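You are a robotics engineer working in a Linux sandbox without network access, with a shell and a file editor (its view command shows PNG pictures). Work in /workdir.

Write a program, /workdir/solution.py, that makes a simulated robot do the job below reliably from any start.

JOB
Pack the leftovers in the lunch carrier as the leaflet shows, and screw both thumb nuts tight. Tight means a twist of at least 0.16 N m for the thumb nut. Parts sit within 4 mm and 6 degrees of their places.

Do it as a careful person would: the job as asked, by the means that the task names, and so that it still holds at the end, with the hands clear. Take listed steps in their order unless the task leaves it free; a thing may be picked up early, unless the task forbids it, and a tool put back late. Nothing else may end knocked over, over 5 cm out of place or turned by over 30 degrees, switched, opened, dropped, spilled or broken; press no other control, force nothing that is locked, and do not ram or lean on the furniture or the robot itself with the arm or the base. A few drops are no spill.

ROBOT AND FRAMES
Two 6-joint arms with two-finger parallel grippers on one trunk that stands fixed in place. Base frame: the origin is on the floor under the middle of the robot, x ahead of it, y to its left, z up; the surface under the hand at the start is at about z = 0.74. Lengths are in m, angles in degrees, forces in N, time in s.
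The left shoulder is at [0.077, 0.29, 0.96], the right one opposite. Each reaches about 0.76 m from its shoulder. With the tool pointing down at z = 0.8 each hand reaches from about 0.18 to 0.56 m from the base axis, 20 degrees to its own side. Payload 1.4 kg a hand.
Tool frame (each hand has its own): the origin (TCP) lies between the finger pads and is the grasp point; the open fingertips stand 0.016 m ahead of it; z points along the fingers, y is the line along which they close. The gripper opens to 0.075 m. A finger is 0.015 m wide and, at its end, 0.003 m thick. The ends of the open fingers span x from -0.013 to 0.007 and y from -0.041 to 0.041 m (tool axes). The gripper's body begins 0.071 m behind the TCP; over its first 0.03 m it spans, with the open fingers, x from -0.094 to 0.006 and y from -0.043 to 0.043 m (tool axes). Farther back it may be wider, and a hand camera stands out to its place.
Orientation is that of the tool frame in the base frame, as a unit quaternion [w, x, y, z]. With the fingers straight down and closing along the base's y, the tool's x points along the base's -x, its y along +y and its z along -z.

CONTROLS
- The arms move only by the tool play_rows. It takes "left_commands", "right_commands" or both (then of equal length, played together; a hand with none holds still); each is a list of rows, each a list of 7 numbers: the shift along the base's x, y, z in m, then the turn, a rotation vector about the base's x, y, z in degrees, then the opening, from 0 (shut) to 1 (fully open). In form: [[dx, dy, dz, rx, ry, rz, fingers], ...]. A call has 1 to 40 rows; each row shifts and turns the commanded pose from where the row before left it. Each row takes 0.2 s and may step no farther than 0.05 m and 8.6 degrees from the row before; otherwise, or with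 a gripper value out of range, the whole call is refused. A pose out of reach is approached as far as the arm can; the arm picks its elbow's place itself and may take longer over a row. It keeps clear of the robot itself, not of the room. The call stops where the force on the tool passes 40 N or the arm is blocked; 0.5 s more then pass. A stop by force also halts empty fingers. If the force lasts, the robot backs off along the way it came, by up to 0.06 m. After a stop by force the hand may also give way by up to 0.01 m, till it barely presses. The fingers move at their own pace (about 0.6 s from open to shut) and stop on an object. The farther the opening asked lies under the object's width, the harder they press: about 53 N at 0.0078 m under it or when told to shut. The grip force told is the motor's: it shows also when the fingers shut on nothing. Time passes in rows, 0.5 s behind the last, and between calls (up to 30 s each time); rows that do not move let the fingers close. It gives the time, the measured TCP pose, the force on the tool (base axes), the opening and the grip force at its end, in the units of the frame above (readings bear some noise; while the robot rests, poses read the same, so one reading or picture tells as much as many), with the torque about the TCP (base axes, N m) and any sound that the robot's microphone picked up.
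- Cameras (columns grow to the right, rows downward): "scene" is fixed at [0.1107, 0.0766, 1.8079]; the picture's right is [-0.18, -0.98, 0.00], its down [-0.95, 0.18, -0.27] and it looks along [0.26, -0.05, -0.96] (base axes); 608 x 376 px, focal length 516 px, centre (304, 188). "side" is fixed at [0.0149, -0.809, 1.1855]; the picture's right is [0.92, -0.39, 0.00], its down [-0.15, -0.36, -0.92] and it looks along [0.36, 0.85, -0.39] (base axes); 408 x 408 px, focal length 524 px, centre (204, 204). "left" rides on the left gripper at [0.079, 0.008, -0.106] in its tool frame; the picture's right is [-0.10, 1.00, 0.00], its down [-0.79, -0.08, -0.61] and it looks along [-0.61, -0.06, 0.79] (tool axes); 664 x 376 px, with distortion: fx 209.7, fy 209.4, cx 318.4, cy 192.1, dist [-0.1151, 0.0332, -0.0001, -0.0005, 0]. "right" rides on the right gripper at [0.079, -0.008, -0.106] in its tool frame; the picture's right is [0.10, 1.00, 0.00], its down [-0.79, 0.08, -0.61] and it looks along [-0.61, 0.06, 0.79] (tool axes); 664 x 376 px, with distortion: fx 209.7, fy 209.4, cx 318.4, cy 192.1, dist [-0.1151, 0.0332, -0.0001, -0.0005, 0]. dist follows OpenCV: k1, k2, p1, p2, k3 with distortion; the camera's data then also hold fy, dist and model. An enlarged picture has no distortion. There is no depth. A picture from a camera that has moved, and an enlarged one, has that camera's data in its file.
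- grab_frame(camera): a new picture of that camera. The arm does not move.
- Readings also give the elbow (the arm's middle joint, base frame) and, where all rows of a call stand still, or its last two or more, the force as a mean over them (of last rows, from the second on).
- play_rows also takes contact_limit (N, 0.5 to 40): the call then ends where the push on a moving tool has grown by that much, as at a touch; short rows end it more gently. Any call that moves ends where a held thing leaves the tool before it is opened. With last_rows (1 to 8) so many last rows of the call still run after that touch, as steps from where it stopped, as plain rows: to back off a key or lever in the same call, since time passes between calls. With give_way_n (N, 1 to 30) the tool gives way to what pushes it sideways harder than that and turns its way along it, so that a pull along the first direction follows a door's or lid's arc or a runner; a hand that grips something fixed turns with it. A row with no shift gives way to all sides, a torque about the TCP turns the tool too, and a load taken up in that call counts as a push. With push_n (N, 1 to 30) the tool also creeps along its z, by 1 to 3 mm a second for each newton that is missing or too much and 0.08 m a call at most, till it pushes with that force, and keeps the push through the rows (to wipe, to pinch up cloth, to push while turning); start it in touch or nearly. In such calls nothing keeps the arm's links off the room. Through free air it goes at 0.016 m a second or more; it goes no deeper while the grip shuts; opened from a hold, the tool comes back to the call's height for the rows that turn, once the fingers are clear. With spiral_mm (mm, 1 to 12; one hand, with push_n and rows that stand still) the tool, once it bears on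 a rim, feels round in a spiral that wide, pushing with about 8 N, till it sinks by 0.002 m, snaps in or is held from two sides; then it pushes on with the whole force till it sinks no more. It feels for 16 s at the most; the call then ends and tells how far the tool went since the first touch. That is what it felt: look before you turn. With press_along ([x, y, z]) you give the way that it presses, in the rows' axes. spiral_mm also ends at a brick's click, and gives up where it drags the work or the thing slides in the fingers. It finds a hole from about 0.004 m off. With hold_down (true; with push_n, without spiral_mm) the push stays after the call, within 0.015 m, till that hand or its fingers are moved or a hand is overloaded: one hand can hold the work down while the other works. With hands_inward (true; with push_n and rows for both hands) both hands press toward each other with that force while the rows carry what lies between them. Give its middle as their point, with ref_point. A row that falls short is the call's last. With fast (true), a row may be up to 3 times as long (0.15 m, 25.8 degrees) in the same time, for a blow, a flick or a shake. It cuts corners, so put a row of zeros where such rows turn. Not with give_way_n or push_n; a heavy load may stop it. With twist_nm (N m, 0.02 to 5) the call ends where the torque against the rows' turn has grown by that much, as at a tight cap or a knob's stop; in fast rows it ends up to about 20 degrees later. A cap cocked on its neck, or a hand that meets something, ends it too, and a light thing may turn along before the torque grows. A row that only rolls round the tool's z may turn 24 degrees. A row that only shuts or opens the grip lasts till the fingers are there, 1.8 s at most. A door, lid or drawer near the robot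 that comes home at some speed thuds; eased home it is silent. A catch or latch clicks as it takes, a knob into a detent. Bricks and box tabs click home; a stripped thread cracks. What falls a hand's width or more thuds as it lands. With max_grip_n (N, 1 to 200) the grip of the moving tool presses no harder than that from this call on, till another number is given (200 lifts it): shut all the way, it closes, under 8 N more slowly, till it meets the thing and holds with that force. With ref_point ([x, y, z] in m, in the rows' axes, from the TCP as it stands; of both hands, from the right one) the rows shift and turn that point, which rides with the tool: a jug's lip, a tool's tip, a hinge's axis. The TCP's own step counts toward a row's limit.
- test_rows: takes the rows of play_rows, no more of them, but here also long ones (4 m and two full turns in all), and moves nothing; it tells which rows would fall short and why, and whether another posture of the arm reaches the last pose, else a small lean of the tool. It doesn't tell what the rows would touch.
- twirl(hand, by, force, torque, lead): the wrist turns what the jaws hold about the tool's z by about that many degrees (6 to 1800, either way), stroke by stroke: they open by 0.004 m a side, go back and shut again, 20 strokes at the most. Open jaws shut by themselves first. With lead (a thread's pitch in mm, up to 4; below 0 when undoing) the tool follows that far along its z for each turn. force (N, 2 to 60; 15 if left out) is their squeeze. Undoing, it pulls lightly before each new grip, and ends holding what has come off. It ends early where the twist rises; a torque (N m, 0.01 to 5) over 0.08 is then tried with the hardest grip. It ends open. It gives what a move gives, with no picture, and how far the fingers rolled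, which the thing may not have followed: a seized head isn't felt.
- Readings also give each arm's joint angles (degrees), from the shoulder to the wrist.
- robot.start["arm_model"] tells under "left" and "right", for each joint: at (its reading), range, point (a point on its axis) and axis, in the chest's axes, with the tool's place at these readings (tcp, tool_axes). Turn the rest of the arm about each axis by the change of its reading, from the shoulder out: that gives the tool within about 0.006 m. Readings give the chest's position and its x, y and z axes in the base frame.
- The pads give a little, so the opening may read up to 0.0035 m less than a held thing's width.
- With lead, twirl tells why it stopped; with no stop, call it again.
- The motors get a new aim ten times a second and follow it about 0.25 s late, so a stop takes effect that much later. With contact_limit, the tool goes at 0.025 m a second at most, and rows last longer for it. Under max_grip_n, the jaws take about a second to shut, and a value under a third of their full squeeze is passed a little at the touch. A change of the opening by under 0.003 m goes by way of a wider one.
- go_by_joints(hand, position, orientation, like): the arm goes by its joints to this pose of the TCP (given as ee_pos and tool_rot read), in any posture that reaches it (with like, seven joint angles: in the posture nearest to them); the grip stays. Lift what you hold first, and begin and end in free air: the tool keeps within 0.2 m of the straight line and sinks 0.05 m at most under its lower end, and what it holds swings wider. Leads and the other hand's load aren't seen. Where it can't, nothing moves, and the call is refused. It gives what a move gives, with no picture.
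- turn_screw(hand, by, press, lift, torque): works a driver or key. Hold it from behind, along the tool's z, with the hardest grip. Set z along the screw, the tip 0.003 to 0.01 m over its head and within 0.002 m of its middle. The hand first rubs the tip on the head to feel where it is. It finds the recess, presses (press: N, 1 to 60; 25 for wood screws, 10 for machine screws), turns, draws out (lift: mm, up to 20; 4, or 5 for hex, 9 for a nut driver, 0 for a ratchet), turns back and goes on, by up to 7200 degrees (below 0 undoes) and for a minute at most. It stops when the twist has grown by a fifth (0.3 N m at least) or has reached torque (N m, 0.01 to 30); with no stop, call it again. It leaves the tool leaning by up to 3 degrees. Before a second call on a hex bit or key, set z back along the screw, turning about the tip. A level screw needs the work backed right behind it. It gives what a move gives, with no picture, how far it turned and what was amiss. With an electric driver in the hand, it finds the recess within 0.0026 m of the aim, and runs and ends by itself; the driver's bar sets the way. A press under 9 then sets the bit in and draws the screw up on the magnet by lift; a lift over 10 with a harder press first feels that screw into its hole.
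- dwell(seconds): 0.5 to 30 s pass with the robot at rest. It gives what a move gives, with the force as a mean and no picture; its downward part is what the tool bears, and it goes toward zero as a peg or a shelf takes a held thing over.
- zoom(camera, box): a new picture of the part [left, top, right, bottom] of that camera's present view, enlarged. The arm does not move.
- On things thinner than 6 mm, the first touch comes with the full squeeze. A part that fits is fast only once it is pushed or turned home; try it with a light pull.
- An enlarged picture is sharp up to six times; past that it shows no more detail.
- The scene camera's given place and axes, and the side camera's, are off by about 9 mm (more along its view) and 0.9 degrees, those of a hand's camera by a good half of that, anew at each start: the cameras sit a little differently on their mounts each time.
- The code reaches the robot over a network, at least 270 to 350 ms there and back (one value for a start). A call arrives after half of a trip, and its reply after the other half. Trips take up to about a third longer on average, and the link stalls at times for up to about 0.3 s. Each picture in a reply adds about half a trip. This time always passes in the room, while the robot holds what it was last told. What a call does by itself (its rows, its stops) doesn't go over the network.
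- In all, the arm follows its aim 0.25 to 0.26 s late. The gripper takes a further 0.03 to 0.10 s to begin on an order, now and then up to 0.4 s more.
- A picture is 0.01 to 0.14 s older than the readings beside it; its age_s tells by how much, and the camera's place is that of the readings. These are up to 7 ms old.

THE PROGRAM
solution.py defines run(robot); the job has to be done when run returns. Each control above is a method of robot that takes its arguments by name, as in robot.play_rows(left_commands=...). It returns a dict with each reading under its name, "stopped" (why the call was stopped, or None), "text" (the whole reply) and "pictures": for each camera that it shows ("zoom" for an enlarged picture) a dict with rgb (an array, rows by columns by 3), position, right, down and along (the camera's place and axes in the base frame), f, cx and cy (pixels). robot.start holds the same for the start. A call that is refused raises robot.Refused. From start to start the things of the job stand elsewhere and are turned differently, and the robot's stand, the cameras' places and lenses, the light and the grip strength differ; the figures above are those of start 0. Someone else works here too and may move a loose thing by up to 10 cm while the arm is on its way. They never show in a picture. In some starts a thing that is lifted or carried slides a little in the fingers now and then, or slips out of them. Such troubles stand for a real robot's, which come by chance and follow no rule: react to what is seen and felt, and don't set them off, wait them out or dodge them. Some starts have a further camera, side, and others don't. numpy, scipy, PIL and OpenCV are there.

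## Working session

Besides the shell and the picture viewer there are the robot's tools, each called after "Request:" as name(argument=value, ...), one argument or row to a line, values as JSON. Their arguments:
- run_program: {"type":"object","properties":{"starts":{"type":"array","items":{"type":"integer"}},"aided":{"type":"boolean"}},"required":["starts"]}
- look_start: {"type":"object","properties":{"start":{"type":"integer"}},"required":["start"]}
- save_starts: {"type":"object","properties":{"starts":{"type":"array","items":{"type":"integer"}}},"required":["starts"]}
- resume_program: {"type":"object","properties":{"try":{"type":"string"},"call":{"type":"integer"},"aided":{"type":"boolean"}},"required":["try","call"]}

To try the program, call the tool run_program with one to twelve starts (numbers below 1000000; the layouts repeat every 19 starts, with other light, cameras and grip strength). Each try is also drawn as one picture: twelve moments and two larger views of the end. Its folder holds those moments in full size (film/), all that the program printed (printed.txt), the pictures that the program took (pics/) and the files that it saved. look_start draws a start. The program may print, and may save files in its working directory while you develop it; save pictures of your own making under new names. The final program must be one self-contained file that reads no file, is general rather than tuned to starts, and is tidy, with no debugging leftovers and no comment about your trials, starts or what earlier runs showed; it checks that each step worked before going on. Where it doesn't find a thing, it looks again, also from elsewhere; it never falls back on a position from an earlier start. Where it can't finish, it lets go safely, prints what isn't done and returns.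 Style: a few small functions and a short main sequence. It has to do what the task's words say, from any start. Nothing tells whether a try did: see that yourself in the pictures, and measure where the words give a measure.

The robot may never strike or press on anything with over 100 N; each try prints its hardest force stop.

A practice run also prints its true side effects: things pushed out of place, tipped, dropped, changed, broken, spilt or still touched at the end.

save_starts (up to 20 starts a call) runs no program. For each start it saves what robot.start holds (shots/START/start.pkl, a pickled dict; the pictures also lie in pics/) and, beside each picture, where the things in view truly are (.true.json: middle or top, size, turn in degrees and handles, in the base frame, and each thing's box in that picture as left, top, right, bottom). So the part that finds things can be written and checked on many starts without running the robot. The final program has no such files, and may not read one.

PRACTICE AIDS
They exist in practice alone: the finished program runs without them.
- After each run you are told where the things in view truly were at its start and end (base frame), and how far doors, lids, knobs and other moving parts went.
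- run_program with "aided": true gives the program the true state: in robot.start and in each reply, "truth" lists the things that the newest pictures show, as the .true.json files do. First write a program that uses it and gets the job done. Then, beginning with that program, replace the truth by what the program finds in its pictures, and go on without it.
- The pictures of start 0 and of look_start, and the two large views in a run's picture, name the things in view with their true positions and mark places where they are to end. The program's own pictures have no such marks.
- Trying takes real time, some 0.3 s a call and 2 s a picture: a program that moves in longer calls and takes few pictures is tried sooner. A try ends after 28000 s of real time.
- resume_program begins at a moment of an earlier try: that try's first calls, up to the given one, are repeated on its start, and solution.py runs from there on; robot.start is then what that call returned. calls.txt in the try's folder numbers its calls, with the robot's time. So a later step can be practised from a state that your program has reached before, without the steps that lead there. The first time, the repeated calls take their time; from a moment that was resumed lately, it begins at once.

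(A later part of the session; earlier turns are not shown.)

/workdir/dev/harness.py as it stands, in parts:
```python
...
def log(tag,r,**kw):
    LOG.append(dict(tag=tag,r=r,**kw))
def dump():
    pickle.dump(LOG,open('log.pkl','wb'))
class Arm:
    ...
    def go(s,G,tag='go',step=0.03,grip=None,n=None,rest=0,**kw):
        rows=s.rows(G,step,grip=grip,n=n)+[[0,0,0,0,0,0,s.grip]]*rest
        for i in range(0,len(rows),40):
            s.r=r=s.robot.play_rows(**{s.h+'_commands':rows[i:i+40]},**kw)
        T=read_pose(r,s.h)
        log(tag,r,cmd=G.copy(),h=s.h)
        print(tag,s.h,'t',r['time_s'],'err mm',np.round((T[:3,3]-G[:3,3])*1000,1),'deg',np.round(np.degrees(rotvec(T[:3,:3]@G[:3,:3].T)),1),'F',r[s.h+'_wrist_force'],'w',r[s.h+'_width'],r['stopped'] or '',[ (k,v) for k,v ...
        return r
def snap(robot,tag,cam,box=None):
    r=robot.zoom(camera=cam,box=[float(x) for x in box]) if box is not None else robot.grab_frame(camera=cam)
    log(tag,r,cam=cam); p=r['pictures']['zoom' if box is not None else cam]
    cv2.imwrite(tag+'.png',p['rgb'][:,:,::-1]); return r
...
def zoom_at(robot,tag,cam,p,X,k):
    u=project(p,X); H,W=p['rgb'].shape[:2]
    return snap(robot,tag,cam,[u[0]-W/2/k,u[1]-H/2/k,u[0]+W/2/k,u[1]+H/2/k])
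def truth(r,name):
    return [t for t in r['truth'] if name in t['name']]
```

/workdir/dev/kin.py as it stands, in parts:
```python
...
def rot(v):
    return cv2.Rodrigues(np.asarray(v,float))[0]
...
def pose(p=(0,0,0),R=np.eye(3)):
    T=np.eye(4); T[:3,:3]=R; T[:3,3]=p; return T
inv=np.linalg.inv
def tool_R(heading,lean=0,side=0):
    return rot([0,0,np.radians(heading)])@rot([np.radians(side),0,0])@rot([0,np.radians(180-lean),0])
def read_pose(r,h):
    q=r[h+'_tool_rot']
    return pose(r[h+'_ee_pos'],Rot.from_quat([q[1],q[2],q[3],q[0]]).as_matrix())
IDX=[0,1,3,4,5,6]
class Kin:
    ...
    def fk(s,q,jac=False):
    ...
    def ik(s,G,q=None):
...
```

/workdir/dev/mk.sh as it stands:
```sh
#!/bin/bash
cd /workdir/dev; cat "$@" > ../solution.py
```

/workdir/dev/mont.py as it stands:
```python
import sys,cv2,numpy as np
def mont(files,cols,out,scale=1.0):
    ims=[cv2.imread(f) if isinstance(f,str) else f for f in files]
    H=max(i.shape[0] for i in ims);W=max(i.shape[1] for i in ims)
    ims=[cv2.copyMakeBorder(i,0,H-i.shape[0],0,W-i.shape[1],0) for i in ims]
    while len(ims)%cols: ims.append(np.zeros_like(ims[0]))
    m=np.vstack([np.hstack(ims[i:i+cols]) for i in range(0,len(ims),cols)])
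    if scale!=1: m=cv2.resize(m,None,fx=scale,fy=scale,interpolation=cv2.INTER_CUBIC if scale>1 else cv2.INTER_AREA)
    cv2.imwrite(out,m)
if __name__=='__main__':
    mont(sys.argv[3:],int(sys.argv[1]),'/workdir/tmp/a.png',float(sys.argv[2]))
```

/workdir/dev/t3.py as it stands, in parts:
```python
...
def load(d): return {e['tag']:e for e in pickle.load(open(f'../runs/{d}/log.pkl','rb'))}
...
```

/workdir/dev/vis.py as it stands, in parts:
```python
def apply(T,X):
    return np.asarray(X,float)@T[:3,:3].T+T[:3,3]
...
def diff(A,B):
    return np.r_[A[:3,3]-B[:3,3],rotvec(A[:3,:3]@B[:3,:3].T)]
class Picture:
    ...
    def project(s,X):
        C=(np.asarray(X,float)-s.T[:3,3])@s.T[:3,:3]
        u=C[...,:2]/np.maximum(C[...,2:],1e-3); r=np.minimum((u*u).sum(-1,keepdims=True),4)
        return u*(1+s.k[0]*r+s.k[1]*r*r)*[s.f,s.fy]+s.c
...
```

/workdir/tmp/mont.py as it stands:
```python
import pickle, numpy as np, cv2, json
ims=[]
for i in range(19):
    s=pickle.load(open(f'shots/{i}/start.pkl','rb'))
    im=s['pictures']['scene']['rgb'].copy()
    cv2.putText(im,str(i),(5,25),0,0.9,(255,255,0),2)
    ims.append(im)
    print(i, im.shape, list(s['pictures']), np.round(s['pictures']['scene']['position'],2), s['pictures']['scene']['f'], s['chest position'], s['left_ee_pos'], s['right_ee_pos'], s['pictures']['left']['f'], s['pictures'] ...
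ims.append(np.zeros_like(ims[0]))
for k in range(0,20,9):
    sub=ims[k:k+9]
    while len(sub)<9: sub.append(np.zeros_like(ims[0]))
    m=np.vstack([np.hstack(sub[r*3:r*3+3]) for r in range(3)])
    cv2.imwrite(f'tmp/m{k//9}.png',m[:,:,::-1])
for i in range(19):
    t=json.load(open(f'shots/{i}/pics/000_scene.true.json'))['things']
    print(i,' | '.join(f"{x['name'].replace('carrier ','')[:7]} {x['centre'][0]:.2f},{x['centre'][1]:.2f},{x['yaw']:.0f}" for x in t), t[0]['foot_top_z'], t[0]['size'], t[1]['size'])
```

```bash
cd /workdir/dev; cat > t5.py <<'E'
from kin import *
exec(open('vis.py').read())
import pickle
from scipy.optimize import least_squares
D=pickle.load(open('../tmp/camposes.pkl','rb'))
def grav(K,q):
    T,J,P=K.fk(q,True); X=J[3:].T
    masses=[(0.5*(P[1]+P[2]),1.5,2),(0.5*(P[2]+P[3]),1.0,3),(P[4],0.45,4),(P[5],0.4,5),(apply(T,[-.035,0,-.09]),0.7,6)]
    return np.array([sum(X[j]@np.cross(c-P[j],[0,0,-9.81*m]) for c,m,n in masses if j<n) for j in range(6)])
for d,(am,cp,ca,res) in D.items():
  for h in ('left','right'):
    K=Kin({'arm_model':am,'chest position':cp,'chest axes':ca},h)
    R=[r for r in res if r['h']==h and r['sc']>.33]
    for r in R:
        r['qm']=K.ik(r['tool'],np.radians(np.array(r['q'])[IDX])); r['qc']=K.ik(r['cmd'],r['qm']); r['M']=inv(r['tool'])@r['read']; r['g']=grav(K,r['qm'])
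    def model(x,r):
        dq=x[:6]+x[12:18]*r['g']+x[18:24]*np.tanh(r['g']/0.05)+x[24:30]*np.tanh((r['qc']-r['qm'])/.002)+x[30:36]*(r['qm']-np.mean([r['qm'] for r in R],0))
        return K.fk(r['qm']+dq)@r['M']@pose(x[6:9],rot(x[9:12]))
    for name,use in [('off',[0,1]),('off+comp',[0,1,2]),('off+back',[0,1,3]),('off+comp+back',[0,1,2,3]),('off+dir',[0,1,4]),('off+scale',[0,1,5])]:
        m=np.concatenate([np.arange(6)+6*u for u in use]); sd=np.r_[[.04]*6,[.005]*3,[.01]*3,[.01]*6,[.02]*6,[.02]*6,[.03]*6][m]
        def f(y):
            x=np.zeros(36); x[m]=y
            return np.r_[np.concatenate([diff(model(x,r),r['true'])/np.r_[[.001]*3,[.004]*3] for r in R]),y/sd]
        s=least_squares(f,np.zeros(len(m)),loss='soft_l1',x_scale=sd); e=s.fun[:6*len(R)].reshape(-1,6)
        x=np.zeros(36); x[m]=s.x
        print(d[-6:],h,'%-14s'%name,'med mm %.1f deg %.2f'%(np.median(np.linalg.norm(e[:,:3],axis=1)),np.median(np.linalg.norm(e[:,3:],axis=1))*.23),'cost %.0f'%s.cost, *( [np.round(np.degrees(x[:6]),1),np.round(x[6:9]*1000,1),np.round(np.degrees(x[9:12]),1),np.round(np.degrees(x[12:18]),2),np.round(np.degrees(x[18:24]),2)] if name=='off+comp+back' else []))
print(np.round([r['g'] for r in R[:8]],2))
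E
time python3 t5.py
```

```text
start0 left off            med mm 1.4 deg 0.36 cost 51
start0 left off+comp       med mm 1.5 deg 0.29 cost 47
start0 left off+back       med mm 1.4 deg 0.36 cost 51
start0 left off+comp+back  med mm 1.5 deg 0.29 cost 47 [ 0.3 -0.4  0.1 -0.4  0.4 -1.5] [ 0.7 -1.2 -0.7] [ 0.3 -0.5 -0.2] [-0.    0.08  0.02  0.18  0.13  0.  ] [-0.   -0.09  0.03  0.12 -0.03  0.1 ]
start0 left off+dir        med mm 1.2 deg 0.34 cost 46
start0 left off+scale      med mm 1.2 deg 0.33 cost 47
start0 right off            med mm 4.9 deg 0.58 cost 290
start0 right off+comp       med mm 4.7 deg 0.65 cost 272
start0 right off+back       med mm 5.1 deg 0.57 cost 287
start0 right off+comp+back  med mm 4.7 deg 0.78 cost 270 [-0.5  4.6 -5.4  4.9  0.3 -1.9] [-4.4 -0.5  2.9] [-0.3  0.3  0.2] [ 0.   -0.25  0.49 -0.07 -0.62 -0.01] [-0.    0.57 -0.59  0.    0.18 -0.74]
start0 right off+dir        med mm 4.7 deg 0.70 cost 281
start0 right off+scale      med mm 4.0 deg 0.73 cost 253
start4 left off            med mm 3.0 deg 0.47 cost 154
start4 left off+comp       med mm 2.9 deg 0.51 cost 148
start4 left off+back       med mm 2.9 deg 0.46 cost 153
start4 left off+comp+back  med mm 2.9 deg 0.48 cost 147 [ 0.1  0.6  0.7  0.6  1.  -1.6] [-1.8  6.8  4.9] [-0.2  0.4  0.6] [-0.    0.08 -0.37  0.37 -2.31  0.  ] [0.   0.15 0.16 0.31 0.16 0.11]
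start4 left off+dir        med mm 2.9 deg 0.41 cost 149
start4 left off+scale      med mm 2.8 deg 0.50 cost 144
start4 right off            med mm 3.2 deg 0.55 cost 137
start4 right off+comp       med mm 3.0 deg 0.51 cost 134
start4 right off+back       med mm 3.2 deg 0.54 cost 136
start4 right off+comp+back  med mm 3.0 deg 0.47 cost 133 [-0.8 -0.2 -0.  -0.1 -0.6  2.7] [-3.5  4.7  6.4] [-0.4  0.1  0.3] [ 0.    0.06  0.05  0.31 -0.38  0.01] [-0.   -0.06 -0.    0.34  0.04  0.57]
start4 right off+dir        med mm 3.2 deg 0.53 cost 130
start4 right off+scale      med mm 3.1 deg 0.54 cost 132
start8 left off            med mm 4.8 deg 0.65 cost 208
start8 left off+comp       med mm 4.9 deg 0.67 cost 204
start8 left off+back       med mm 4.8 deg 0.80 cost 206
start8 left off+comp+back  med mm 4.8 deg 0.79 cost 203 [ 0.   1.9 -0.8  2.5  1.6 -0.6] [1.7 1.9 7.3] [-0.1  0.6  0.4] [ 0.   -0.   -0.24  0.58 -0.05  0.  ] [-0.    0.39 -0.2   0.44 -0.22  0.05]
start8 left off+dir        med mm 4.0 deg 0.64 cost 197
start8 left off+scale      med mm 4.2 deg 0.70 cost 196
start8 right off            med mm 4.1 deg 0.59 cost 192
start8 right off+comp       med mm 3.7 deg 0.58 cost 185
start8 right off+back       med mm 4.0 deg 0.62 cost 191
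start8 right off+comp+back  med mm 3.7 deg 0.54 cost 185 [-1.   1.  -1.8  2.4 -1.2 -0.1] [-4.9 -1.3  5.2] [-0.7  0.2  0.3] [ 0.   -0.04  0.23  0.38 -1.14 -0.  ] [-0.    0.24 -0.38  0.18  0.06 -0.17]
start8 right off+dir        med mm 4.1 deg 0.53 cost 184
start8 right off+scale      med mm 3.7 deg 0.56 cost 179
[[ 0.    4.74  5.77  0.86  0.06 -0.  ]
 [ 0.    6.28  5.59  0.62  0.19  0.01]
 [ 0.    2.57  5.58  0.58  0.06 -0.  ]
 [ 0.    6.93  5.27  0.24  0.11 -0.01]
 [ 0.    5.51  4.74  0.22 -0.08  0.01]
 [ 0.    6.29  5.15  0.58  0.08 -0.01]
 [ 0.    6.04  5.95  0.99 -0.16  0.01]
 [ 0.    7.71  5.5   0.45 -0.17  0.01]]
real	0m30.585s
user	0m30.186s
sys	0m0.142s
```

```bash
cd /workdir/dev; cat > t6.py <<'E'
exec(open('t5.py').read().split('for d,(am')[0])
for d,h in [('004_start4','left'),('004_start8','right'),('004_start0','right')]:
    am,cp,ca,res=D[d]
    K=Kin({'arm_model':am,'chest position':cp,'chest axes':ca},h)
    R=[r for r in res if r['h']==h and r['sc']>.33]
    for r in R:
        r['qm']=K.ik(r['tool'],np.radians(np.array(r['q'])[IDX])); r['qc']=K.ik(r['cmd'],r['qm']); r['M']=inv(r['tool'])@r['read']; r['g']=grav(K,r['qm'])
    def model(x,r): return K.fk(r['qm']+x[:6])@r['M']@pose(x[6:9],rot(x[9:12]))
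    sd=np.r_[[.04]*6,[.005]*3,[.01]*3]
    f=lambda x: np.r_[np.concatenate([diff(model(x,r),r['true'])/np.r_[[.001]*3,[.004]*3] for r in R]),x/sd]
    x=least_squares(f,np.zeros(12),loss='soft_l1',x_scale=sd).x
    print(d,h,np.round(x[6:9]*1000,1))
    for r in sorted(R,key=lambda r:r['qm'][4]):
        T=r['true']@inv(r['M']@pose(x[6:9],rot(x[9:12]))); q=K.ik(T,r['qm'])
        print('%.2f'%r['sc'],np.round(np.degrees(r['qm'])).astype(int),'dq',np.round(np.degrees(q-r['qm']),1),'g',np.round(r['g'][3:],2),'dir',np.round(np.degrees(r['qc']-r['qm']),1),'dp',np.round(diff(T,r['tool'])[:3]*1000).astype(int))
E
python3 t6.py
```

```text
004_start4 left [-1.6  7.4  5. ]
0.34 [-14  -4 149  19  48 -67] dq [-0.5  1.7 -0.3 -0.7 -0.5 -0.5] g [0.61 0.39 0.  ] dir [-1.1 -0.2  1.1  0.7 -0.7 -1.5] dp [ 1  1 -4]
0.48 [ -9  16  93  73  64 -84] dq [-0.4  1.3 -0.7  0.8 -0.3 -2.5] g [ 0.09  0.23 -0.01] dir [-0.3  0.2  1.1 -0.7 -0.4 -0.5] dp [ 1  2 -4]
0.48 [-18  -9 118  69  70 -77] dq [ 0.3  1.3 -2.6  2.6  1.3 -1.5] g [ 0.24  0.17 -0.  ] dir [-1.1 -1.2  0.9  1.  -0.4 -1. ] dp [1 3 6]
0.48 [ 27 -20 136  52  72 -73] dq [ 0.7  2.3 -1.8  0.9  1.6 -1.1] g [0.55 0.14 0.01] dir [ 0.1  0.1  1.2 -1.1 -0.3 -0.3] dp [5 0 0]
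0.48 [ 10  16  89  68  74 -50] dq [ 0.4  1.6 -1.7  1.3  1.  -1.5] g [ 0.34  0.14 -0.01] dir [-0.3  0.3 -0.1  0.7 -0.5 -0.5] dp [ 3  1 -2]
0.42 [  0   6 105  66  77 -58] dq [ 0.6  1.5 -2.6  2.5  1.3 -1.4] g [ 0.25  0.1  -0.  ] dir [-0.1 -1.5  1.3 -0.6  0.5 -0.2] dp [2 2 4]
0.56 [ -1  -1 126  38  83  -1] dq [ 0.5  1.2 -0.8  0.6  0.9 -1.2] g [ 0.6   0.08 -0.01] dir [-0.3 -0.2  1.2 -0.7 -0.7 -0.2] dp [ 1  1 -2]
0.39 [ 15   0 117  48  87 -52] dq [-0.3  0.4 -1.1  1.7  1.1 -2.3] g [ 0.57 -0.02  0.01] dir [-0.4  0.1  0.9 -0.5 -0.6 -0.4] dp [1 6 3]
0.61 [ 36   6 116  22  88  -3] dq [-0.2  1.8 -1.8  1.6  1.2 -1.7] g [1.12 0.02 0.  ] dir [ 0.6 -0.2  0.1  0.4 -0.3  0. ] dp [ 5  4 -4]
0.34 [  9   5 120  55  88 -37] dq [ 0.1  0.6 -1.5  2.2  1.4 -1.2] g [ 0.11 -0.02 -0.  ] dir [ 0.1  0.4  0.8 -0.8 -0.1 -0.5] dp [0 4 5]
0.49 [ 50  12 111  48  89 -16] dq [ 0.3  1.  -0.6  0.7  1.7 -1.1] g [ 0.37 -0.01  0.  ] dir [ 0.4 -0.   1.5 -1.   0.5  0.4] dp [ 3  3 -2]
0.61 [-11   9 122  42  90  12] dq [ 0.6  0.7 -0.4  0.6  0.9 -0.9] g [ 0.32  0.02 -0.  ] dir [ 0.2  0.3 -0.4 -0.7  0.5  0.4] dp [-1  0 -1]
0.49 [ 20 -19 159   5  90   0] dq [ 0.3  0.9 -0.5  0.5  1.5 -1.1] g [ 1.13 -0.   -0.  ] dir [ 0.2 -0.4  1.2 -0.4  0.3  0.3] dp [ 1  4 -2]
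0.56 [ 11  -2 111  69  91  36] dq [ 0.4  1.4 -1.3  1.1  1.  -1.3] g [ 0.17  0.03 -0.  ] dir [ 0.  -0.5  0.1  0.9 -0.3  0.1] dp [1 2 0]
0.50 [ 20 -21 140  40  92  11] dq [-0.1  0.6  0.3 -0.5  0.9 -1.7] g [ 0.76 -0.01 -0.  ] dir [ 0.2 -0.4  1.1 -0.3  0.6  0.5] dp [ 1  4 -3]
0.59 [ 49  -1 112  52  93 -24] dq [-0.4  1.7 -1.2  0.8  1.1 -2. ] g [ 0.61 -0.06  0.01] dir [ 0.1 -0.1 -0.4 -0.3  0.1  0.1] dp [ 6  3 -2]
0.36 [ 14  16  99  56  94 -57] dq [-2.4 -0.1  0.6 -0.6 -2.7 -3.8] g [ 0.42 -0.09  0.01] dir [-0.3 -0.   1.  -0.5  0.2 -0.4] dp [ 2  8 -4]
0.59 [38 13 93 58 94 -2] dq [-0.3  2.2 -2.4  1.8  0.9 -1.9] g [ 0.61 -0.05  0.01] dir [ 0.4  0.3 -0.3  0.8  0.6  0.7] dp [ 6  3 -2]
0.60 [31 16 90 46 95  4] dq [-0.2  1.7 -1.7  1.5  0.9 -1.6] g [ 0.92 -0.04  0.  ] dir [ 0.5 -0.1  0.5  0.2  0.6  0.8] dp [ 4  4 -4]
0.49 [  6  -6 118  66  96   6] dq [ 0.3  1.1 -0.7  0.7  0.7 -1.4] g [ 0.17 -0.06  0.01] dir [-0.7 -0.3  0.7 -0.7  0.1 -0.7] dp [1 2 0]
0.63 [ 8 11 98 54 99  0] dq [ 0.3  1.6 -1.6  1.4  0.7 -1.5] g [ 0.66 -0.09  0.01] dir [ 0.   0.2 -0.1 -0.6  0.6  0.6] dp [ 1  1 -2]
0.41 [ 39   9 117  52 104  45] dq [ 0.3  0.7 -0.8  1.4  1.5 -0.8] g [ 0.17 -0.12  0.01] dir [ 0.2  0.1  0.9 -0.4  0.3  0.3] dp [0 4 1]
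0.57 [ 56   9 105  43 108  44] dq [ 0.   1.6 -1.4  1.4  1.2 -1.7] g [ 0.83 -0.15 -0.  ] dir [-0.1  0.3  1.  -0.9 -0.3  0. ] dp [ 3  3 -3]
0.60 [ 58   8  99  61 117  65] dq [-0.3  1.1 -0.5  0.6  1.2 -1.9] g [ 0.52 -0.24 -0.  ] dir [ 0.7  0.2 -0.1  0.1  0.7  0.9] dp [ 4  5 -3]
004_start8 right [-5.2 -1.4  5.1]
0.38 [ -3  24 111  31  52 -68] dq [-0.7  1.  -1.6  3.3 -1.5  0.4] g [0.56 0.35 0.  ] dir [-0.4  0.9  0.2 -0.   0.3 -1. ] dp [-5  0  1]
0.42 [ -1  -9 154   8  52 -51] dq [-1.4  1.7 -1.4  3.3 -1.9 -0.8] g [0.87 0.33 0.  ] dir [-0.7  1.  -0.1  0.  -0.7 -1.3] dp [-5 -1 -2]
0.42 [  2   5 110  50  68 -66] dq [-1.   0.2  0.2  1.7 -1.7  0.5] g [0.62 0.19 0.01] dir [-0.1  0.6  0.4 -0.4 -0.2 -0.4] dp [-8 -1 -3]
0.33 [ 47  13 132  -3  75 -18] dq [ 0.4  0.6 -0.6  2.8  0.5  1.8] g [1.19 0.12 0.  ] dir [-0.3  0.6  0.3 -0.2  0.1 -0.4] dp [-8 -4 -6]
0.40 [ 54   0 133  12  77 -36] dq [-1.6  0.1  1.4  1.5 -1.1 -1.2] g [1.09 0.09 0.01] dir [-0.4  0.   1.2 -0.7  0.  -0.2] dp [ -3 -15 -10]
0.35 [ 14  15 114  40  78 -80] dq [-1.  -0.7 -0.9  3.2 -0.6 -0.9] g [0.5  0.07 0.01] dir [-0.2  0.8  0.4 -0.4 -0.5 -0.5] dp [-5 -6  6]
0.37 [ 23  24  77  77  80 -78] dq [-1.2  1.6 -2.3  3.4 -1.2 -0.4] g [ 0.21  0.06 -0.  ] dir [-0.3  0.9 -0.9  0.8 -0.3 -0.9] dp [-3 -6  0]
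0.38 [ 24   1 107  72  80 -48] dq [-1.6  0.3 -0.5  2.3 -1.3 -0.8] g [ 0.13  0.07 -0.01] dir [-0.   0.7 -0.8  0.6  0.7 -0.4] dp [-5 -6  2]
0.38 [ 44  11 101  64  82  15] dq [-1.5  2.5 -2.9  4.4 -0.8 -0.4] g [ 0.24  0.11 -0.01] dir [ 0.1  0.7 -0.  -0.1 -0.4  0.1] dp [ 1 -7  2]
0.50 [-15 -21 134  52  83 -16] dq [-0.   1.5 -1.1  2.1 -1.7  0.8] g [ 0.58  0.06 -0.  ] dir [-0.6  0.7  0.  -0.5  0.4  0.3] dp [-3  7  0]
0.48 [ 45  -7 126  36  83  -9] dq [-2.   0.2  0.4  2.4 -1.7 -1.3] g [ 0.86  0.06 -0.  ] dir [ 0.2  0.2 -0.6 -0.4  0.2 -0.1] dp [ -4 -12  -5]
0.35 [ 46   8 122  35  84  14] dq [-1.5  1.3 -1.2  3.4 -0.9 -0.6] g [ 0.58  0.08 -0.01] dir [ 0.1  0.3  0.2  0.2 -0.5 -0.3] dp [ -2 -10  -2]
0.40 [ 24  -4 120  53  85 -15] dq [-1.5  1.1 -1.4  3.2 -1.4 -0.7] g [ 0.47  0.04 -0.  ] dir [-0.2  0.3  0.5 -0.2 -0.3 -0.9] dp [-5 -5  2]
0.44 [35 34 64 78 89 41] dq [ 0.7 -1.   1.2  1.3  0.9  1.7] g [ 0.26  0.05 -0.  ] dir [-0.1  1.  -1.2  1.   0.5 -0. ] dp [-10  -3   1]
0.52 [ 12   0 138  13  89  17] dq [-0.6  1.4 -1.5  3.  -1.5  0.2] g [ 0.95  0.02 -0.01] dir [-0.   0.7  0.1 -0.2  0.4  0.2] dp [-5  0 -3]
0.45 [ 36  11 109  29  90   1] dq [-1.2  0.7 -0.4  2.6 -1.9 -0.7] g [ 1.02 -0.   -0.  ] dir [-0.5  0.9 -1.1  1.1  0.4  0.2] dp [-5 -8 -6]
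0.35 [ 44   4 113  48  91   8] dq [-1.5  0.4 -0.2  2.6 -1.2 -0.6] g [ 0.56 -0.   -0.  ] dir [-0.2  0.6  0.6 -0.7 -0.1 -1. ] dp [ -4 -10  -1]
0.55 [ -3  19 102  60  97  -7] dq [ 0.1  1.8 -3.   4.  -1.4  0.9] g [ 0.09 -0.08  0.01] dir [-0.4  0.3  0.8 -0.5  0.4  0.2] dp [-2  5  4]
0.41 [ 32   5 126  46  99  21] dq [-1.   1.1 -0.9  2.3 -1.1 -0.2] g [ 0.22 -0.08  0.01] dir [-0.1  0.1  1.  -0.5  0.3  0.2] dp [-5 -4  0]
0.47 [ 35   9 110  63 102  48] dq [-1.4  1.6 -1.5  2.6 -1.2 -0.3] g [ 0.08 -0.09  0.01] dir [-0.1  0.6  0.6 -0.7  0.3  0.1] dp [-2 -5  1]
0.44 [ 40   5 118  56 104  51] dq [-1.4  1.3 -0.9  2.2 -1.1 -0.4] g [ 0.18 -0.11  0.01] dir [ 0.2  0.6  0.4 -0.3  0.6  0.4] dp [-3 -6 -1]
0.63 [  9   1 115  34 107  10] dq [ 0.1  2.2 -2.3  3.5 -1.1  0.7] g [ 0.99 -0.16  0.01] dir [-0.2  0.6  0.4 -0.3  0.4  0. ] dp [-3  4 -5]
0.41 [ 53  15  94  60 108  31] dq [-0.5  0.4  0.2  2.2 -0.3  0.4] g [ 0.45 -0.17  0.01] dir [ 0.4  0.5 -0.7 -0.1  0.6  0.6] dp [ -5 -10  -4]
004_start0 right [-4.8 -1.5  2.9]
0.45 [ -2  24 112  29  52 -67] dq [ 0.5  3.3 -4.7  6.3  0.2 -0.9] g [0.59 0.35 0.  ] dir [-0.2  0.3  1.4 -0.9 -0.2 -0.8] dp [-3  3 -5]
0.44 [  8 -13 159   2  56 -42] dq [-0.5  5.2 -3.5  3.8 -0.  -2.1] g [1.02 0.28 0.  ] dir [-1.4  0.9  0.   0.3 -0.8 -1.5] dp [  0  -3 -10]
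0.52 [  2   5 110  50  68 -66] dq [ 0.3  3.6 -3.5  4.9  0.1 -1.2] g [0.62 0.19 0.01] dir [ 0.1  0.7  0.7 -0.6 -0.5  0. ] dp [-4  1 -5]
0.35 [ 41   6 139  -2  72 -23] dq [ 0.6  2.8 -1.8  3.5  2.1 -0.2] g [1.15 0.15 0.  ] dir [-0.3  0.3  1.1 -0.6  0.2 -0.3] dp [ -3  -7 -14]
0.51 [ 54   0 134  11  76 -37] dq [-2.6  2.4 -1.1  4.4 -0.6 -3.8] g [1.1  0.1  0.01] dir [ 0.1 -0.2  0.8  0.1  0.5  0.3] dp [  5 -19 -14]
0.42 [ 13  15 114  40  78 -81] dq [-0.1  2.7 -3.4  5.3  0.5 -1.7] g [0.49 0.08 0.01] dir [ 0.4  0.9  0.1 -0.7 -0.2  0. ] dp [-4 -3 -3]
0.47 [ 23  24  77  78  80 -79] dq [-0.8  4.  -5.5  6.4  0.5 -2.3] g [ 0.21  0.06 -0.  ] dir [-0.2  1.  -0.7  0.5 -0.4 -0.6] dp [ 0 -8 -1]
0.44 [ 24   2 107  72  80 -48] dq [-1.   3.5 -3.2  4.4  0.1 -2.7] g [ 0.12  0.06 -0.01] dir [-0.  -0.1  0.   0.4  0.5 -0.4] dp [ 0 -7  1]
0.40 [44 11 99 65 82 14] dq [ 0.   4.2 -4.9  6.4  2.2 -0.9] g [ 0.25  0.1  -0.01] dir [ 0.2  0.4  1.4 -1.  -0.6  0.4] dp [ 1 -8  1]
0.58 [-15 -21 133  52  83 -17] dq [ 1.9  4.8 -2.6  2.9 -0.3  0.2] g [ 0.58  0.06 -0.  ] dir [-0.2  0.6  0.4 -0.8  0.2  0.5] dp [-1  8 -4]
0.61 [ 45  -7 126  36  83  -8] dq [-2.5  3.4 -2.4  4.7 -0.6 -3.9] g [ 0.87  0.06 -0.  ] dir [-0.1  0.3 -0.6 -0.3  0.1 -0.4] dp [  3 -16  -8]
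0.34 [ 46   7 122  36  84  14] dq [ 0.1  3.5 -3.6  5.7  2.8 -0.5] g [ 0.58  0.08 -0.01] dir [ 0.1  0.9  0.2 -0.3 -0.5 -0.6] dp [  0 -11  -4]
0.42 [ 23  -4 120  53  85 -15] dq [-1.1  4.4 -3.7  4.8  0.1 -2.5] g [ 0.46  0.04 -0.  ] dir [ 0.3  0.3  0.9 -1.  -0.3 -0.6] dp [-1 -7 -2]
0.48 [35 34 63 78 89 41] dq [  0.2   7.7 -12.1  10.4   1.8  -1. ] g [ 0.25  0.05 -0.  ] dir [ 0.1  0.9 -0.7  0.6  0.5  0.4] dp [ 2 -4  0]
0.59 [ 12   1 138  13  89  17] dq [-0.6  4.3 -4.2  5.2 -0.6 -2.1] g [ 0.94  0.02 -0.01] dir [-0.   0.4  0.2 -0.1  0.3  0.4] dp [-2 -4 -8]
0.44 [ 36  11 108  30  90   0] dq [ 0.1  2.5 -1.2  2.9  1.  -1.5] g [ 1.01 -0.    0.  ] dir [-0.4  0.4 -0.2  0.5  0.4  0.5] dp [ -4  -7 -14]
0.38 [ 44   5 113  48  91   8] dq [-0.1  3.5 -3.6  5.7  2.  -1.7] g [ 0.57 -0.   -0.  ] dir [ 0.2  0.4  0.9 -0.5 -0.  -0.5] dp [  0 -11  -2]
0.38 [ 19  20 108  61  91 -87] dq [-0.8  2.9 -3.6  5.1  0.  -1.8] g [-0.1  -0.08 -0.01] dir [ 0.2  0.6  0.8 -0.8  0.7 -0.5] dp [-2 -5  1]
0.60 [ -3  19 101  60  97  -7] dq [ 0.8  4.5 -5.8  6.6 -0.5 -0.7] g [ 0.09 -0.08  0.01] dir [-0.2  0.4  1.2 -0.8  0.4  0.3] dp [0 5 3]
0.38 [ 32   5 125  46  99  21] dq [ 0.2  3.4 -3.4  4.9  0.5 -1.1] g [ 0.22 -0.08  0.01] dir [-0.1 -0.2  1.2 -0.8  0.5  0.3] dp [-3 -4  2]
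0.33 [ 22  10 120  48  99 -33] dq [-0.8  4.  -4.6  5.7 -0.  -2.4] g [ 0.17 -0.14  0.01] dir [ 0.5  0.3  1.5 -1.4 -0.1  0.3] dp [ 0 -5  2]
0.54 [ 35   9 110  62 101  48] dq [-1.5  3.6 -3.5  4.4  0.3 -2.8] g [ 0.09 -0.09  0.01] dir [ 0.4  0.5  0.4 -0.   0.7  0.6] dp [  2 -10   1]
0.51 [ 40   5 118  56 104  51] dq [-1.6  3.4 -3.   4.1  0.5 -3. ] g [ 0.18 -0.11  0.01] dir [ 0.1  0.9  0.4 -0.5  0.6  0.2] dp [  2 -12  -1]
0.70 [  9   1 115  34 107  10] dq [ 0.2  4.5 -4.3  5.3 -0.3 -1.5] g [ 0.98 -0.16  0.01] dir [-0.3  0.4  0.8 -0.7  0.4  0.3] dp [-2  1 -9]
0.45 [ 53  14  95  60 108  31] dq [-0.7  3.7 -4.   6.4  0.7 -0.6] g [ 0.45 -0.17  0.01] dir [ 0.5  0.9 -1.6  0.2  0.5  0.8] dp [ -1 -12  -2]
```

```bash
cd /workdir/dev; cat > t7.py <<'E'
exec(open('t5.py').read().split('for d,(am')[0])
for d,(am,cp,ca,res) in D.items():
  for h in ('left','right'):
    K=Kin({'arm_model':am,'chest position':cp,'chest axes':ca},h)
    R=[r for r in res if r['h']==h and r['sc']>.36]
    rows=[]
    for r in R:
        qm=K.ik(r['tool'],np.radians(np.array(r['q'])[IDX])); qc=K.ik(r['cmd'],qm); g=grav(K,qm)
        T,J,P=K.fk(qm,True); c=r['read'][:3,3]; Rt=T[:3,:3]
        def tw(v,w,p): return np.r_[v+np.cross(w,c-p),w]
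        Jc=np.array([tw(0,J[3:,j],P[j]) for j in range(6)]).T
        Z=np.zeros(3)
        B=dict(mount=np.array([tw(e,Z,c) for e in Rt.T]+[tw(Z,e,c) for e in Rt.T]).T*([.005]*3+[.01]*3),
          off=Jc*.04, base=np.array([tw(e,Z,c) for e in np.eye(3)]+[tw(Z,e,P[0]) for e in np.eye(3)]).T*([.01]*3+[.03]*3),
          tool=np.array([tw(e,Z,c) for e in Rt.T]+[tw(Z,e,T[:3,3]) for e in Rt.T]).T*([.005]*3+[.04]*3),
          link=np.array([tw(P[j+1]-P[j],Z,c) for j in (1,2)]).T*.03,
          scale=Jc*(qm-[.3,.1,2,.8,1.57,0])*.03, comp=Jc*g*.01, dir=Jc*np.tanh((qc-qm)/.002)*.01,
          sin=np.hstack([Jc*np.sin(k*qm)*.01 for k in (1,2)]+[Jc*np.cos(k*qm)*.01 for k in (1,2)]),
          field=np.array([tw(e*x,Z,c) for e in np.eye(3) for x in T[:3,3]-[.33,.2*(1 if h=='left' else -1),.9]]).T*.05)
        rows.append((B,diff(r['true'],r['read'])))
    o=[]
    for use in ['mount off','mount off base','mount off base tool','mount off link','mount off base tool link','mount off base tool link comp','mount off base tool link dir','mount off base tool link scale','mount off base tool link sin','mount base tool field','mount off base tool field']:
        w=1/np.r_[[.001]*3,[.004]*3]
        A=np.vstack([np.hstack([B[k] for k in use.split()])*w[:,None] for B,_ in rows]); y=np.concatenate([e*w for _,e in rows]); ww=np.ones(len(rows))
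        for it in range(6):
            W=np.repeat(ww,6); x=np.linalg.solve(A.T@(A*W[:,None])+np.eye(A.shape[1]),A.T@(W*y)); e=(A@x-y).reshape(-1,6); ww=1/(1+(e**2).sum(1)/12)
        o.append('%.1f/%.2f'%(np.median(np.linalg.norm(e[:,:3],axis=1)),np.median(np.linalg.norm(e[:,3:],axis=1))*.23))
    print(d[-6:],h[0],len(R),*o)
E
python3 t7.py
```

```text
start0 l 24 1.4/0.35 1.2/0.27 1.2/0.27 1.3/0.36 1.2/0.27 1.2/0.24 1.1/0.22 1.1/0.21 1.2/0.21 1.1/0.32 1.1/0.27
start0 r 22 5.0/0.66 2.1/0.40 2.1/0.39 4.4/0.66 2.2/0.40 2.1/0.36 2.0/0.42 2.2/0.38 2.2/0.39 4.9/1.65 1.8/0.41
start4 l 22 2.7/0.46 1.9/0.41 1.9/0.41 2.5/0.46 1.8/0.41 1.9/0.36 1.7/0.35 1.8/0.31 1.7/0.30 1.6/0.71 1.5/0.40
start4 r 19 2.4/0.56 2.1/0.46 2.0/0.46 2.4/0.56 2.1/0.47 2.1/0.43 2.1/0.43 2.2/0.42 2.2/0.40 1.9/0.68 2.2/0.43
start8 l 18 4.3/0.52 2.7/0.44 2.7/0.44 4.6/0.49 2.9/0.44 2.9/0.45 2.5/0.47 2.8/0.42 2.7/0.38 2.5/0.98 2.0/0.43
start8 r 19 3.8/0.53 1.9/0.27 1.9/0.27 3.8/0.51 1.7/0.27 1.8/0.29 1.6/0.30 1.8/0.26 1.7/0.27 2.3/1.35 1.3/0.25
```

```bash
cd /workdir/dev; sed -i "s/^        print(tag,s.h,/        if VERB: print(tag,s.h,/; 1a VERB=False" harness.py; cat > e3.py <<'E'
F=np.radians([.3,.6,.6,.55,.3,.35])
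def settle(a,K,G,tag,n=6):
    for i in range(n):
        T=read_pose(a.r,a.h); q=K.ik(T,np.radians(np.array(a.r[a.h+'_joint angles'])[IDX])); qg=K.ik(G,q); qc=K.ik(a.cmd,q)
        e=qg-q; lag=qc-q
        log('settle_state',{},i=i,e=e,lag=lag,d=G[:3,3]-T[:3,3])
        s=np.sign(e); push=np.maximum(s*lag,0.6*F)*s
        new=np.where(np.abs(e)>np.radians(.06),qg+push,qc)
        a.go(K.fk(new),tag,n=1,rest=1)
def run(robot):
    try: main(robot)
    finally: dump()
def main(robot):
    A={h:Arm(robot,h) for h in ('left','right')}; L=A['left']; R=A['right']
    log('start',robot.start); KL=Kin(robot.start,'left')
    L.go(pose([.15,.53,.96],tool_R(60,10))); R.go(pose([.15,-.53,.96],tool_R(-60,10)))
    snap(robot,'parked','scene'); snap(robot,'parked_side','side')
    sd=robot.start['pictures']['side']
    for i,(hd,g) in enumerate([(-23,1),(67,1),(67,.23)]):
        R.go(pose([.27,-.22,.90],tool_R(hd)),grip=g,rest=5,tag='geo%d'%i)
        zoom_at(robot,'geo%d'%i+'_pic','side',sd,[.27,-.22,.99],2)
    R.go(pose([.20,-.45,.96],tool_R(0,0)),grip=1)
    for i,g in enumerate((1,.6,.3,0)):
        R.go(R.cmd,grip=g,rest=5,tag='fing%d'%i); snap(robot,'fingR%d'%i,'right',[170,130,470,300])
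    R.go(pose([.15,-.53,.96],tool_R(-60,10)),grip=1)
    rng=np.random.default_rng(0)
    G=pose([.33,0.02,.95],tool_R(-90,20)); L.go(pose([.3,.3,.96],tool_R(0,10))); L.go(G)
    for k in range(8):
        G=pose(G[:3,3]+rng.normal(0,.003,3)*(k>0),G[:3,:3]); settle(L,KL,G,'settle',5)
    fr=np.array(truth(robot.start,'frame')[0]['centre'])
    rod=fr+[0,.06,0]; Rr=tool_R(-15,20)
    L.go(pose([rod[0]-.06,rod[1]+.016,.93],Rr),grip=.6); L.go(pose([rod[0]-.06,rod[1]+.016,.86],Rr))
    G=pose([rod[0]+.006,rod[1],.86],Rr); L.go(G); settle(L,KL,G,'s',2)
    snap(robot,'rod0','left')
    global VERB; VERB=True
    L.go(L.cmd,'shut',grip=0,rest=3); snap(robot,'rod1','left')
    up=lambda d: pose(L.cmd[:3,3]+d,L.cmd[:3,:3])
    L.go(up([0,0,.04]),'lift',step=.008,rest=3); r=snap(robot,'rod2','scene'); print(truth(r,'frame'))
    L.go(up([-.09,-.0,0]),'carry',step=.01,rest=3); r=snap(robot,'rod3','scene'); print(truth(r,'frame'))
    L.go(up([0,0,-.04]),'down',step=.005,rest=3); r=snap(robot,'rod4','scene'); print(truth(r,'frame'))
    L.go(L.cmd,'open',grip=.6,rest=3); L.go(up([-.03,0,.08]),'away')
E
./mk.sh kin.py harness.py e3.py
```

```text
(no output)
```

Request:
run_program(
  starts=[2],
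  aided=true,
)

```text
start 2: the program crashed; ended at 13 s after 6 calls; force stops 0; side effects: none; picture: runs/005_start2/film.png
truly, at the start (base frame, m): carrier frame middle [0.47, 0.037, 0.821], turned -89.0 degrees; fried rice tier middle [0.472, 0.434, 0.762], turned -82.0 degrees; chicken tier middle [0.532, 0.215, 0.762], turned -88.0 degrees; broccoli tier middle [0.389, 0.2, 0.762], turned -95.0 degrees; inner lid middle [0.392, -0.122, 0.747], turned 82.0 degrees; inner lid middle [0.387, -0.33, 0.747], turned -57.0 degrees; carrier cover middle [0.515, -0.128, 0.762], turned -94.0 degrees; thumb nut middle [0.562, 0.353, 0.748], turned 74.0 degrees; thumb nut middle [0.377, 0.361, 0.748], turned 114.0 degrees; carrier leaflet middle [0.664, 0.06, 0.888], turned -89.0 degrees
truly, at the end (base frame, m): carrier frame middle [0.47, 0.037, 0.821], turned -89.0 degrees; fried rice tier middle [0.472, 0.434, 0.762], turned -82.0 degrees; chicken tier middle [0.532, 0.215, 0.762], turned -88.0 degrees; broccoli tier middle [0.389, 0.2, 0.762], turned -95.0 degrees; inner lid middle [0.392, -0.122, 0.747], turned 82.0 degrees; inner lid middle [0.387, -0.33, 0.747], turned -57.0 degrees; carrier cover middle [0.515, -0.128, 0.762], turned -94.0 degrees; thumb nut middle [0.562, 0.353, 0.748], turned 74.0 degrees; thumb nut middle [0.377, 0.361, 0.748], turned 114.0 degrees; short log middle [0.454, -0.58, 0.754], turned -3.0 degrees
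Traceback (most recent call last):
  File "solution.py", line 99, in run
    try: main(robot)
         ~~~~^^^^^^^
  File "solution.py", line 109, in main
    zoom_at(robot,'geo%d'%i+'_pic','side',sd,[.27,-.22,.99],2)
    ~~~~~~~^^^^^^^^^^^^^^^^^^^^^^^^^^^^^^^^^^^^^^^^^^^^^^^^^^^
  File "solution.py", line 86, in zoom_at
    return snap(robot,tag,cam,[u[0]-W/2/k,u[1]-H/2/k,u[0]+W/2/k,u[1]+H/2/k])
  File "solution.py", line 78, in snap
    r=robot.zoom(camera=cam,box=[float(x) for x in box]) if box is not None else robot.grab_frame(camera=cam)
      ~~~~~~~~~~^^^^^^^^^^^^^^^^^^^^^^^^^^^^^^^^^^^^^^^^
Refused: 475.84847182178135 is not a number from 0 to 408
```

```bash
cd /workdir/dev; python3 - <<'E'
import pickle,numpy as np
for i in range(19):
    s=pickle.load(open(f'../shots/{i}/start.pkl','rb')); p=s['pictures']['side']; print(i,np.round(p['position'],2),np.round(p['along'],2),p['f'],end=' | ')
s=open('harness.py').read()
s=s.replace("    return snap(robot,tag,cam,[u[0]-W/2/k","    u=np.clip(u,[W/2/k,H/2/k],[W-W/2/k-1e-6,H-H/2/k-1e-6])\n    return snap(robot,tag,cam,[u[0]-W/2/k")
open('harness.py','w').write(s)
E
./mk.sh kin.py harness.py e3.py
```

```text
0 [ 0.01 -0.81  1.19] [ 0.36  0.85 -0.39] 524.2 | 1 [ 0.04 -0.8   1.09] [ 0.41  0.87 -0.28] 560.5 | 2 [0.01 0.89 1.14] [ 0.5  -0.8  -0.33] 484.7 | 3 [-0.17  0.85  1.06] [ 0.65 -0.73 -0.2 ] 385.4 | 4 [-0.04  1.15  1.31] [ 0.32 -0.87 -0.37] 560.5 | 5 [ 0.02 -0.87  1.16] [ 0.39  0.85 -0.36] 560.5 | 6 [0.06 0.86 1.06] [ 0.5  -0.84 -0.2 ] 464.2 | 7 [0.02 0.86 1.18] [ 0.5  -0.79 -0.35] 495.8 | 8 [ 0.03 -0.85  1.22] [ 0.4   0.81 -0.42] 560.5 | 9 [ 0.08 -0.82  1.29] [ 0.35  0.78 -0.51] 469.6 | 10 [0.1  0.86 1.31] [ 0.39 -0.78 -0.49] 475.0 | 11 [0.16 0.88 1.19] [ 0.29 -0.88 -0.38] 470.9 | 12 [ 0.56 -0.75  1.26] [-0.25  0.83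 -0.49] 501.3 | 13 [ 0.06 -0.9   1.09] [ 0.35  0.9  -0.28] 560.5 | 14 [-0.04  1.2   1.29] [ 0.32 -0.89 -0.33] 560.5 | 15 [-0.1  -1.14  1.25] [ 0.35  0.88 -0.33] 560.5 | 16 [-0.16  1.15  1.14] [ 0.39 -0.89 -0.22] 560.5 | 17 [-0.17  1.13  1.24] [ 0.49 -0.83 -0.29] 560.5 | 18 [0.12 0.88 1.19] [ 0.36 -0.85 -0.37] 521.1 | 
```

Request:
run_program(
  starts=[0],
  aided=true,
)

```text
start 0: the program ran to its end; ended at 123 s after 78 calls; force stops 0; side effects: none; picture: runs/006_start0/film.png
truly, at the start (base frame, m): carrier frame middle [0.464, -0.01, 0.821], turned -90.0 degrees; fried rice tier middle [0.415, 0.344, 0.762], turned -118.0 degrees; chicken tier middle [0.481, 0.159, 0.762], turned -85.0 degrees; broccoli tier middle [0.354, 0.155, 0.762], turned -96.0 degrees; inner lid middle [0.329, -0.133, 0.747], turned -153.0 degrees; inner lid middle [0.435, -0.341, 0.747], turned -47.0 degrees; carrier cover middle [0.468, -0.17, 0.762], turned -93.0 degrees; thumb nut middle [0.315, 0.007, 0.748], turned -41.0 degrees; thumb nut middle [0.372, 0.045, 0.748], turned -174.0 degrees; carrier leaflet middle [0.613, -0.014, 0.888], turned -89.0 degrees
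truly, at the end (base frame, m): carrier frame middle [0.378, 0.023, 0.821], turned -75.0 degrees; fried rice tier middle [0.415, 0.344, 0.762], turned -118.0 degrees; chicken tier middle [0.481, 0.159, 0.762], turned -85.0 degrees; broccoli tier middle [0.354, 0.155, 0.762], turned -96.0 degrees; inner lid middle [0.329, -0.133, 0.747], turned -153.0 degrees; inner lid middle [0.435, -0.341, 0.747], turned -47.0 degrees; carrier cover middle [0.468, -0.17, 0.762], turned -93.0 degrees; thumb nut middle [0.311, 0.006, 0.748], turned -42.0 degrees; thumb nut middle [0.311, 0.054, 0.748], turned -173.0 degrees; carrier leaflet middle [0.613, -0.014, 0.888], turned -89.0 degrees; short log middle [0.404, -0.63, 0.754], turned -3.0 degrees; window log middle [0.334, -0.76, 0.754], turned -92.0 degrees; door log middle [0.394, -0.76, 0.754], turned -87.0 degrees; window log middle [0.459, -0.76, 0.754], turned -88.0 degrees
shut left t 107.6 err mm [ 0.1 -0.7 -0.6] deg [ 0.1  0.3 -0.3] F [3.9, -2.6, 0.7] w 0.0054  []
lift left t 110.9 err mm [-14.8   9.2 -26.5] deg [ 2.8  4.5 -0.2] F [-4.4, 2.1, -9.5] w 0.0056  []
[{'name': 'carrier frame', 'centre': [0.451, 0.004, 0.829], 'size': [0.146, 0.112, 0.163], 'yaw': -87.0, 'tilt': 6, 'foot_top_z': [0.738, 0.92]}]
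carry left t 114.9 err mm [ -9.3  13.  -24. ] deg [4.1 4.  0. ] F [5.6, -3.6, -7.9] w 0.0059  []
[{'name': 'carrier frame', 'centre': [0.38, 0.013, 0.83], 'size': [0.146, 0.112, 0.163], 'yaw': -76.0, 'tilt': 7, 'foot_top_z': [0.739, 0.921]}]
down left t 118.7 err mm [-11.4  24.3   1.5] deg [4.9 3.5 0.4] F [4.0, 0.7, 4.3] w 0.006  []
[{'name': 'carrier frame', 'centre': [0.378, 0.021, 0.823], 'size': [0.146, 0.112, 0.163], 'yaw': -77.0, 'tilt': 2, 'foot_top_z': [0.739, 0.908]}]
open left t 121.4 err mm [0.6 7.4 2.1] deg [ 1.7 -0.3  0.2] F [2.2, -0.9, 0.3] w 0.0447  []
away left t 122.9 err mm [ 2.2  5.  -5.8] deg [ 1.4 -0.  -0.1] F [-0.9, 1.2, -4.0] w 0.0447  []
```

```bash
cd /workdir/dev; cat > t8.py <<'E'
from kin import *
exec(open('vis.py').read())
from mont import mont
import pickle
L=pickle.load(open('../runs/006_start0/log.pkl','rb')); D={e['tag']:e for e in L}
for e in L:
    if e['tag']=='settle_state': print(e['i'],'%.1f'%(np.linalg.norm(e['d'])*1000),end=' | ' if e['i']<4 else '\n')
ims=[]
for i in range(3):
    p=Picture(D['geo%d_pic'%i]['r']['pictures']['zoom']); T=read_pose(D['geo%d'%i]['r'],'right')
    im=cv2.resize((255*(p.rgb[:,:,::-1]/255.)**.6).astype(np.uint8),None,fx=1.5,fy=1.5,interpolation=cv2.INTER_CUBIC)
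    for a in np.arange(-.14,.141,.02):
        for z in np.arange(-.2,.021,.02):
            u=p.project(apply(T,[a,0,z] if i==0 else [0,a,z]))*1.5
            cv2.circle(im,tuple(u.astype(int)),3 if abs(a)<1e-6 or abs(z)<1e-6 or abs(z+.1)<1e-6 else 1,(0,255,255),-1)
    ims.append(im)
mont(ims+['../runs/006_start0/%s.png'%n for n in ['parked','rod1','fingR0']],3,'../tmp/a.png')
E
python3 t8.py
```

```text
0 6.1 | 1 1.8 | 2 2.2 | 3 2.3 | 4 2.1
0 4.4 | 1 0.9 | 2 4.8 | 3 2.8 | 4 2.3
0 7.1 | 1 2.1 | 2 0.8 | 3 0.5 | 4 1.0
0 4.0 | 1 1.4 | 2 1.4 | 3 0.7 | 4 0.6
0 8.0 | 1 2.4 | 2 2.1 | 3 2.5 | 4 2.1
0 3.2 | 1 1.5 | 2 1.0 | 3 2.6 | 4 3.1
0 4.8 | 1 2.0 | 2 1.3 | 3 1.5 | 4 1.5
0 4.4 | 1 2.5 | 2 0.9 | 3 1.0 | 4 0.9
0 4.0 | 1 0.7 | 
```

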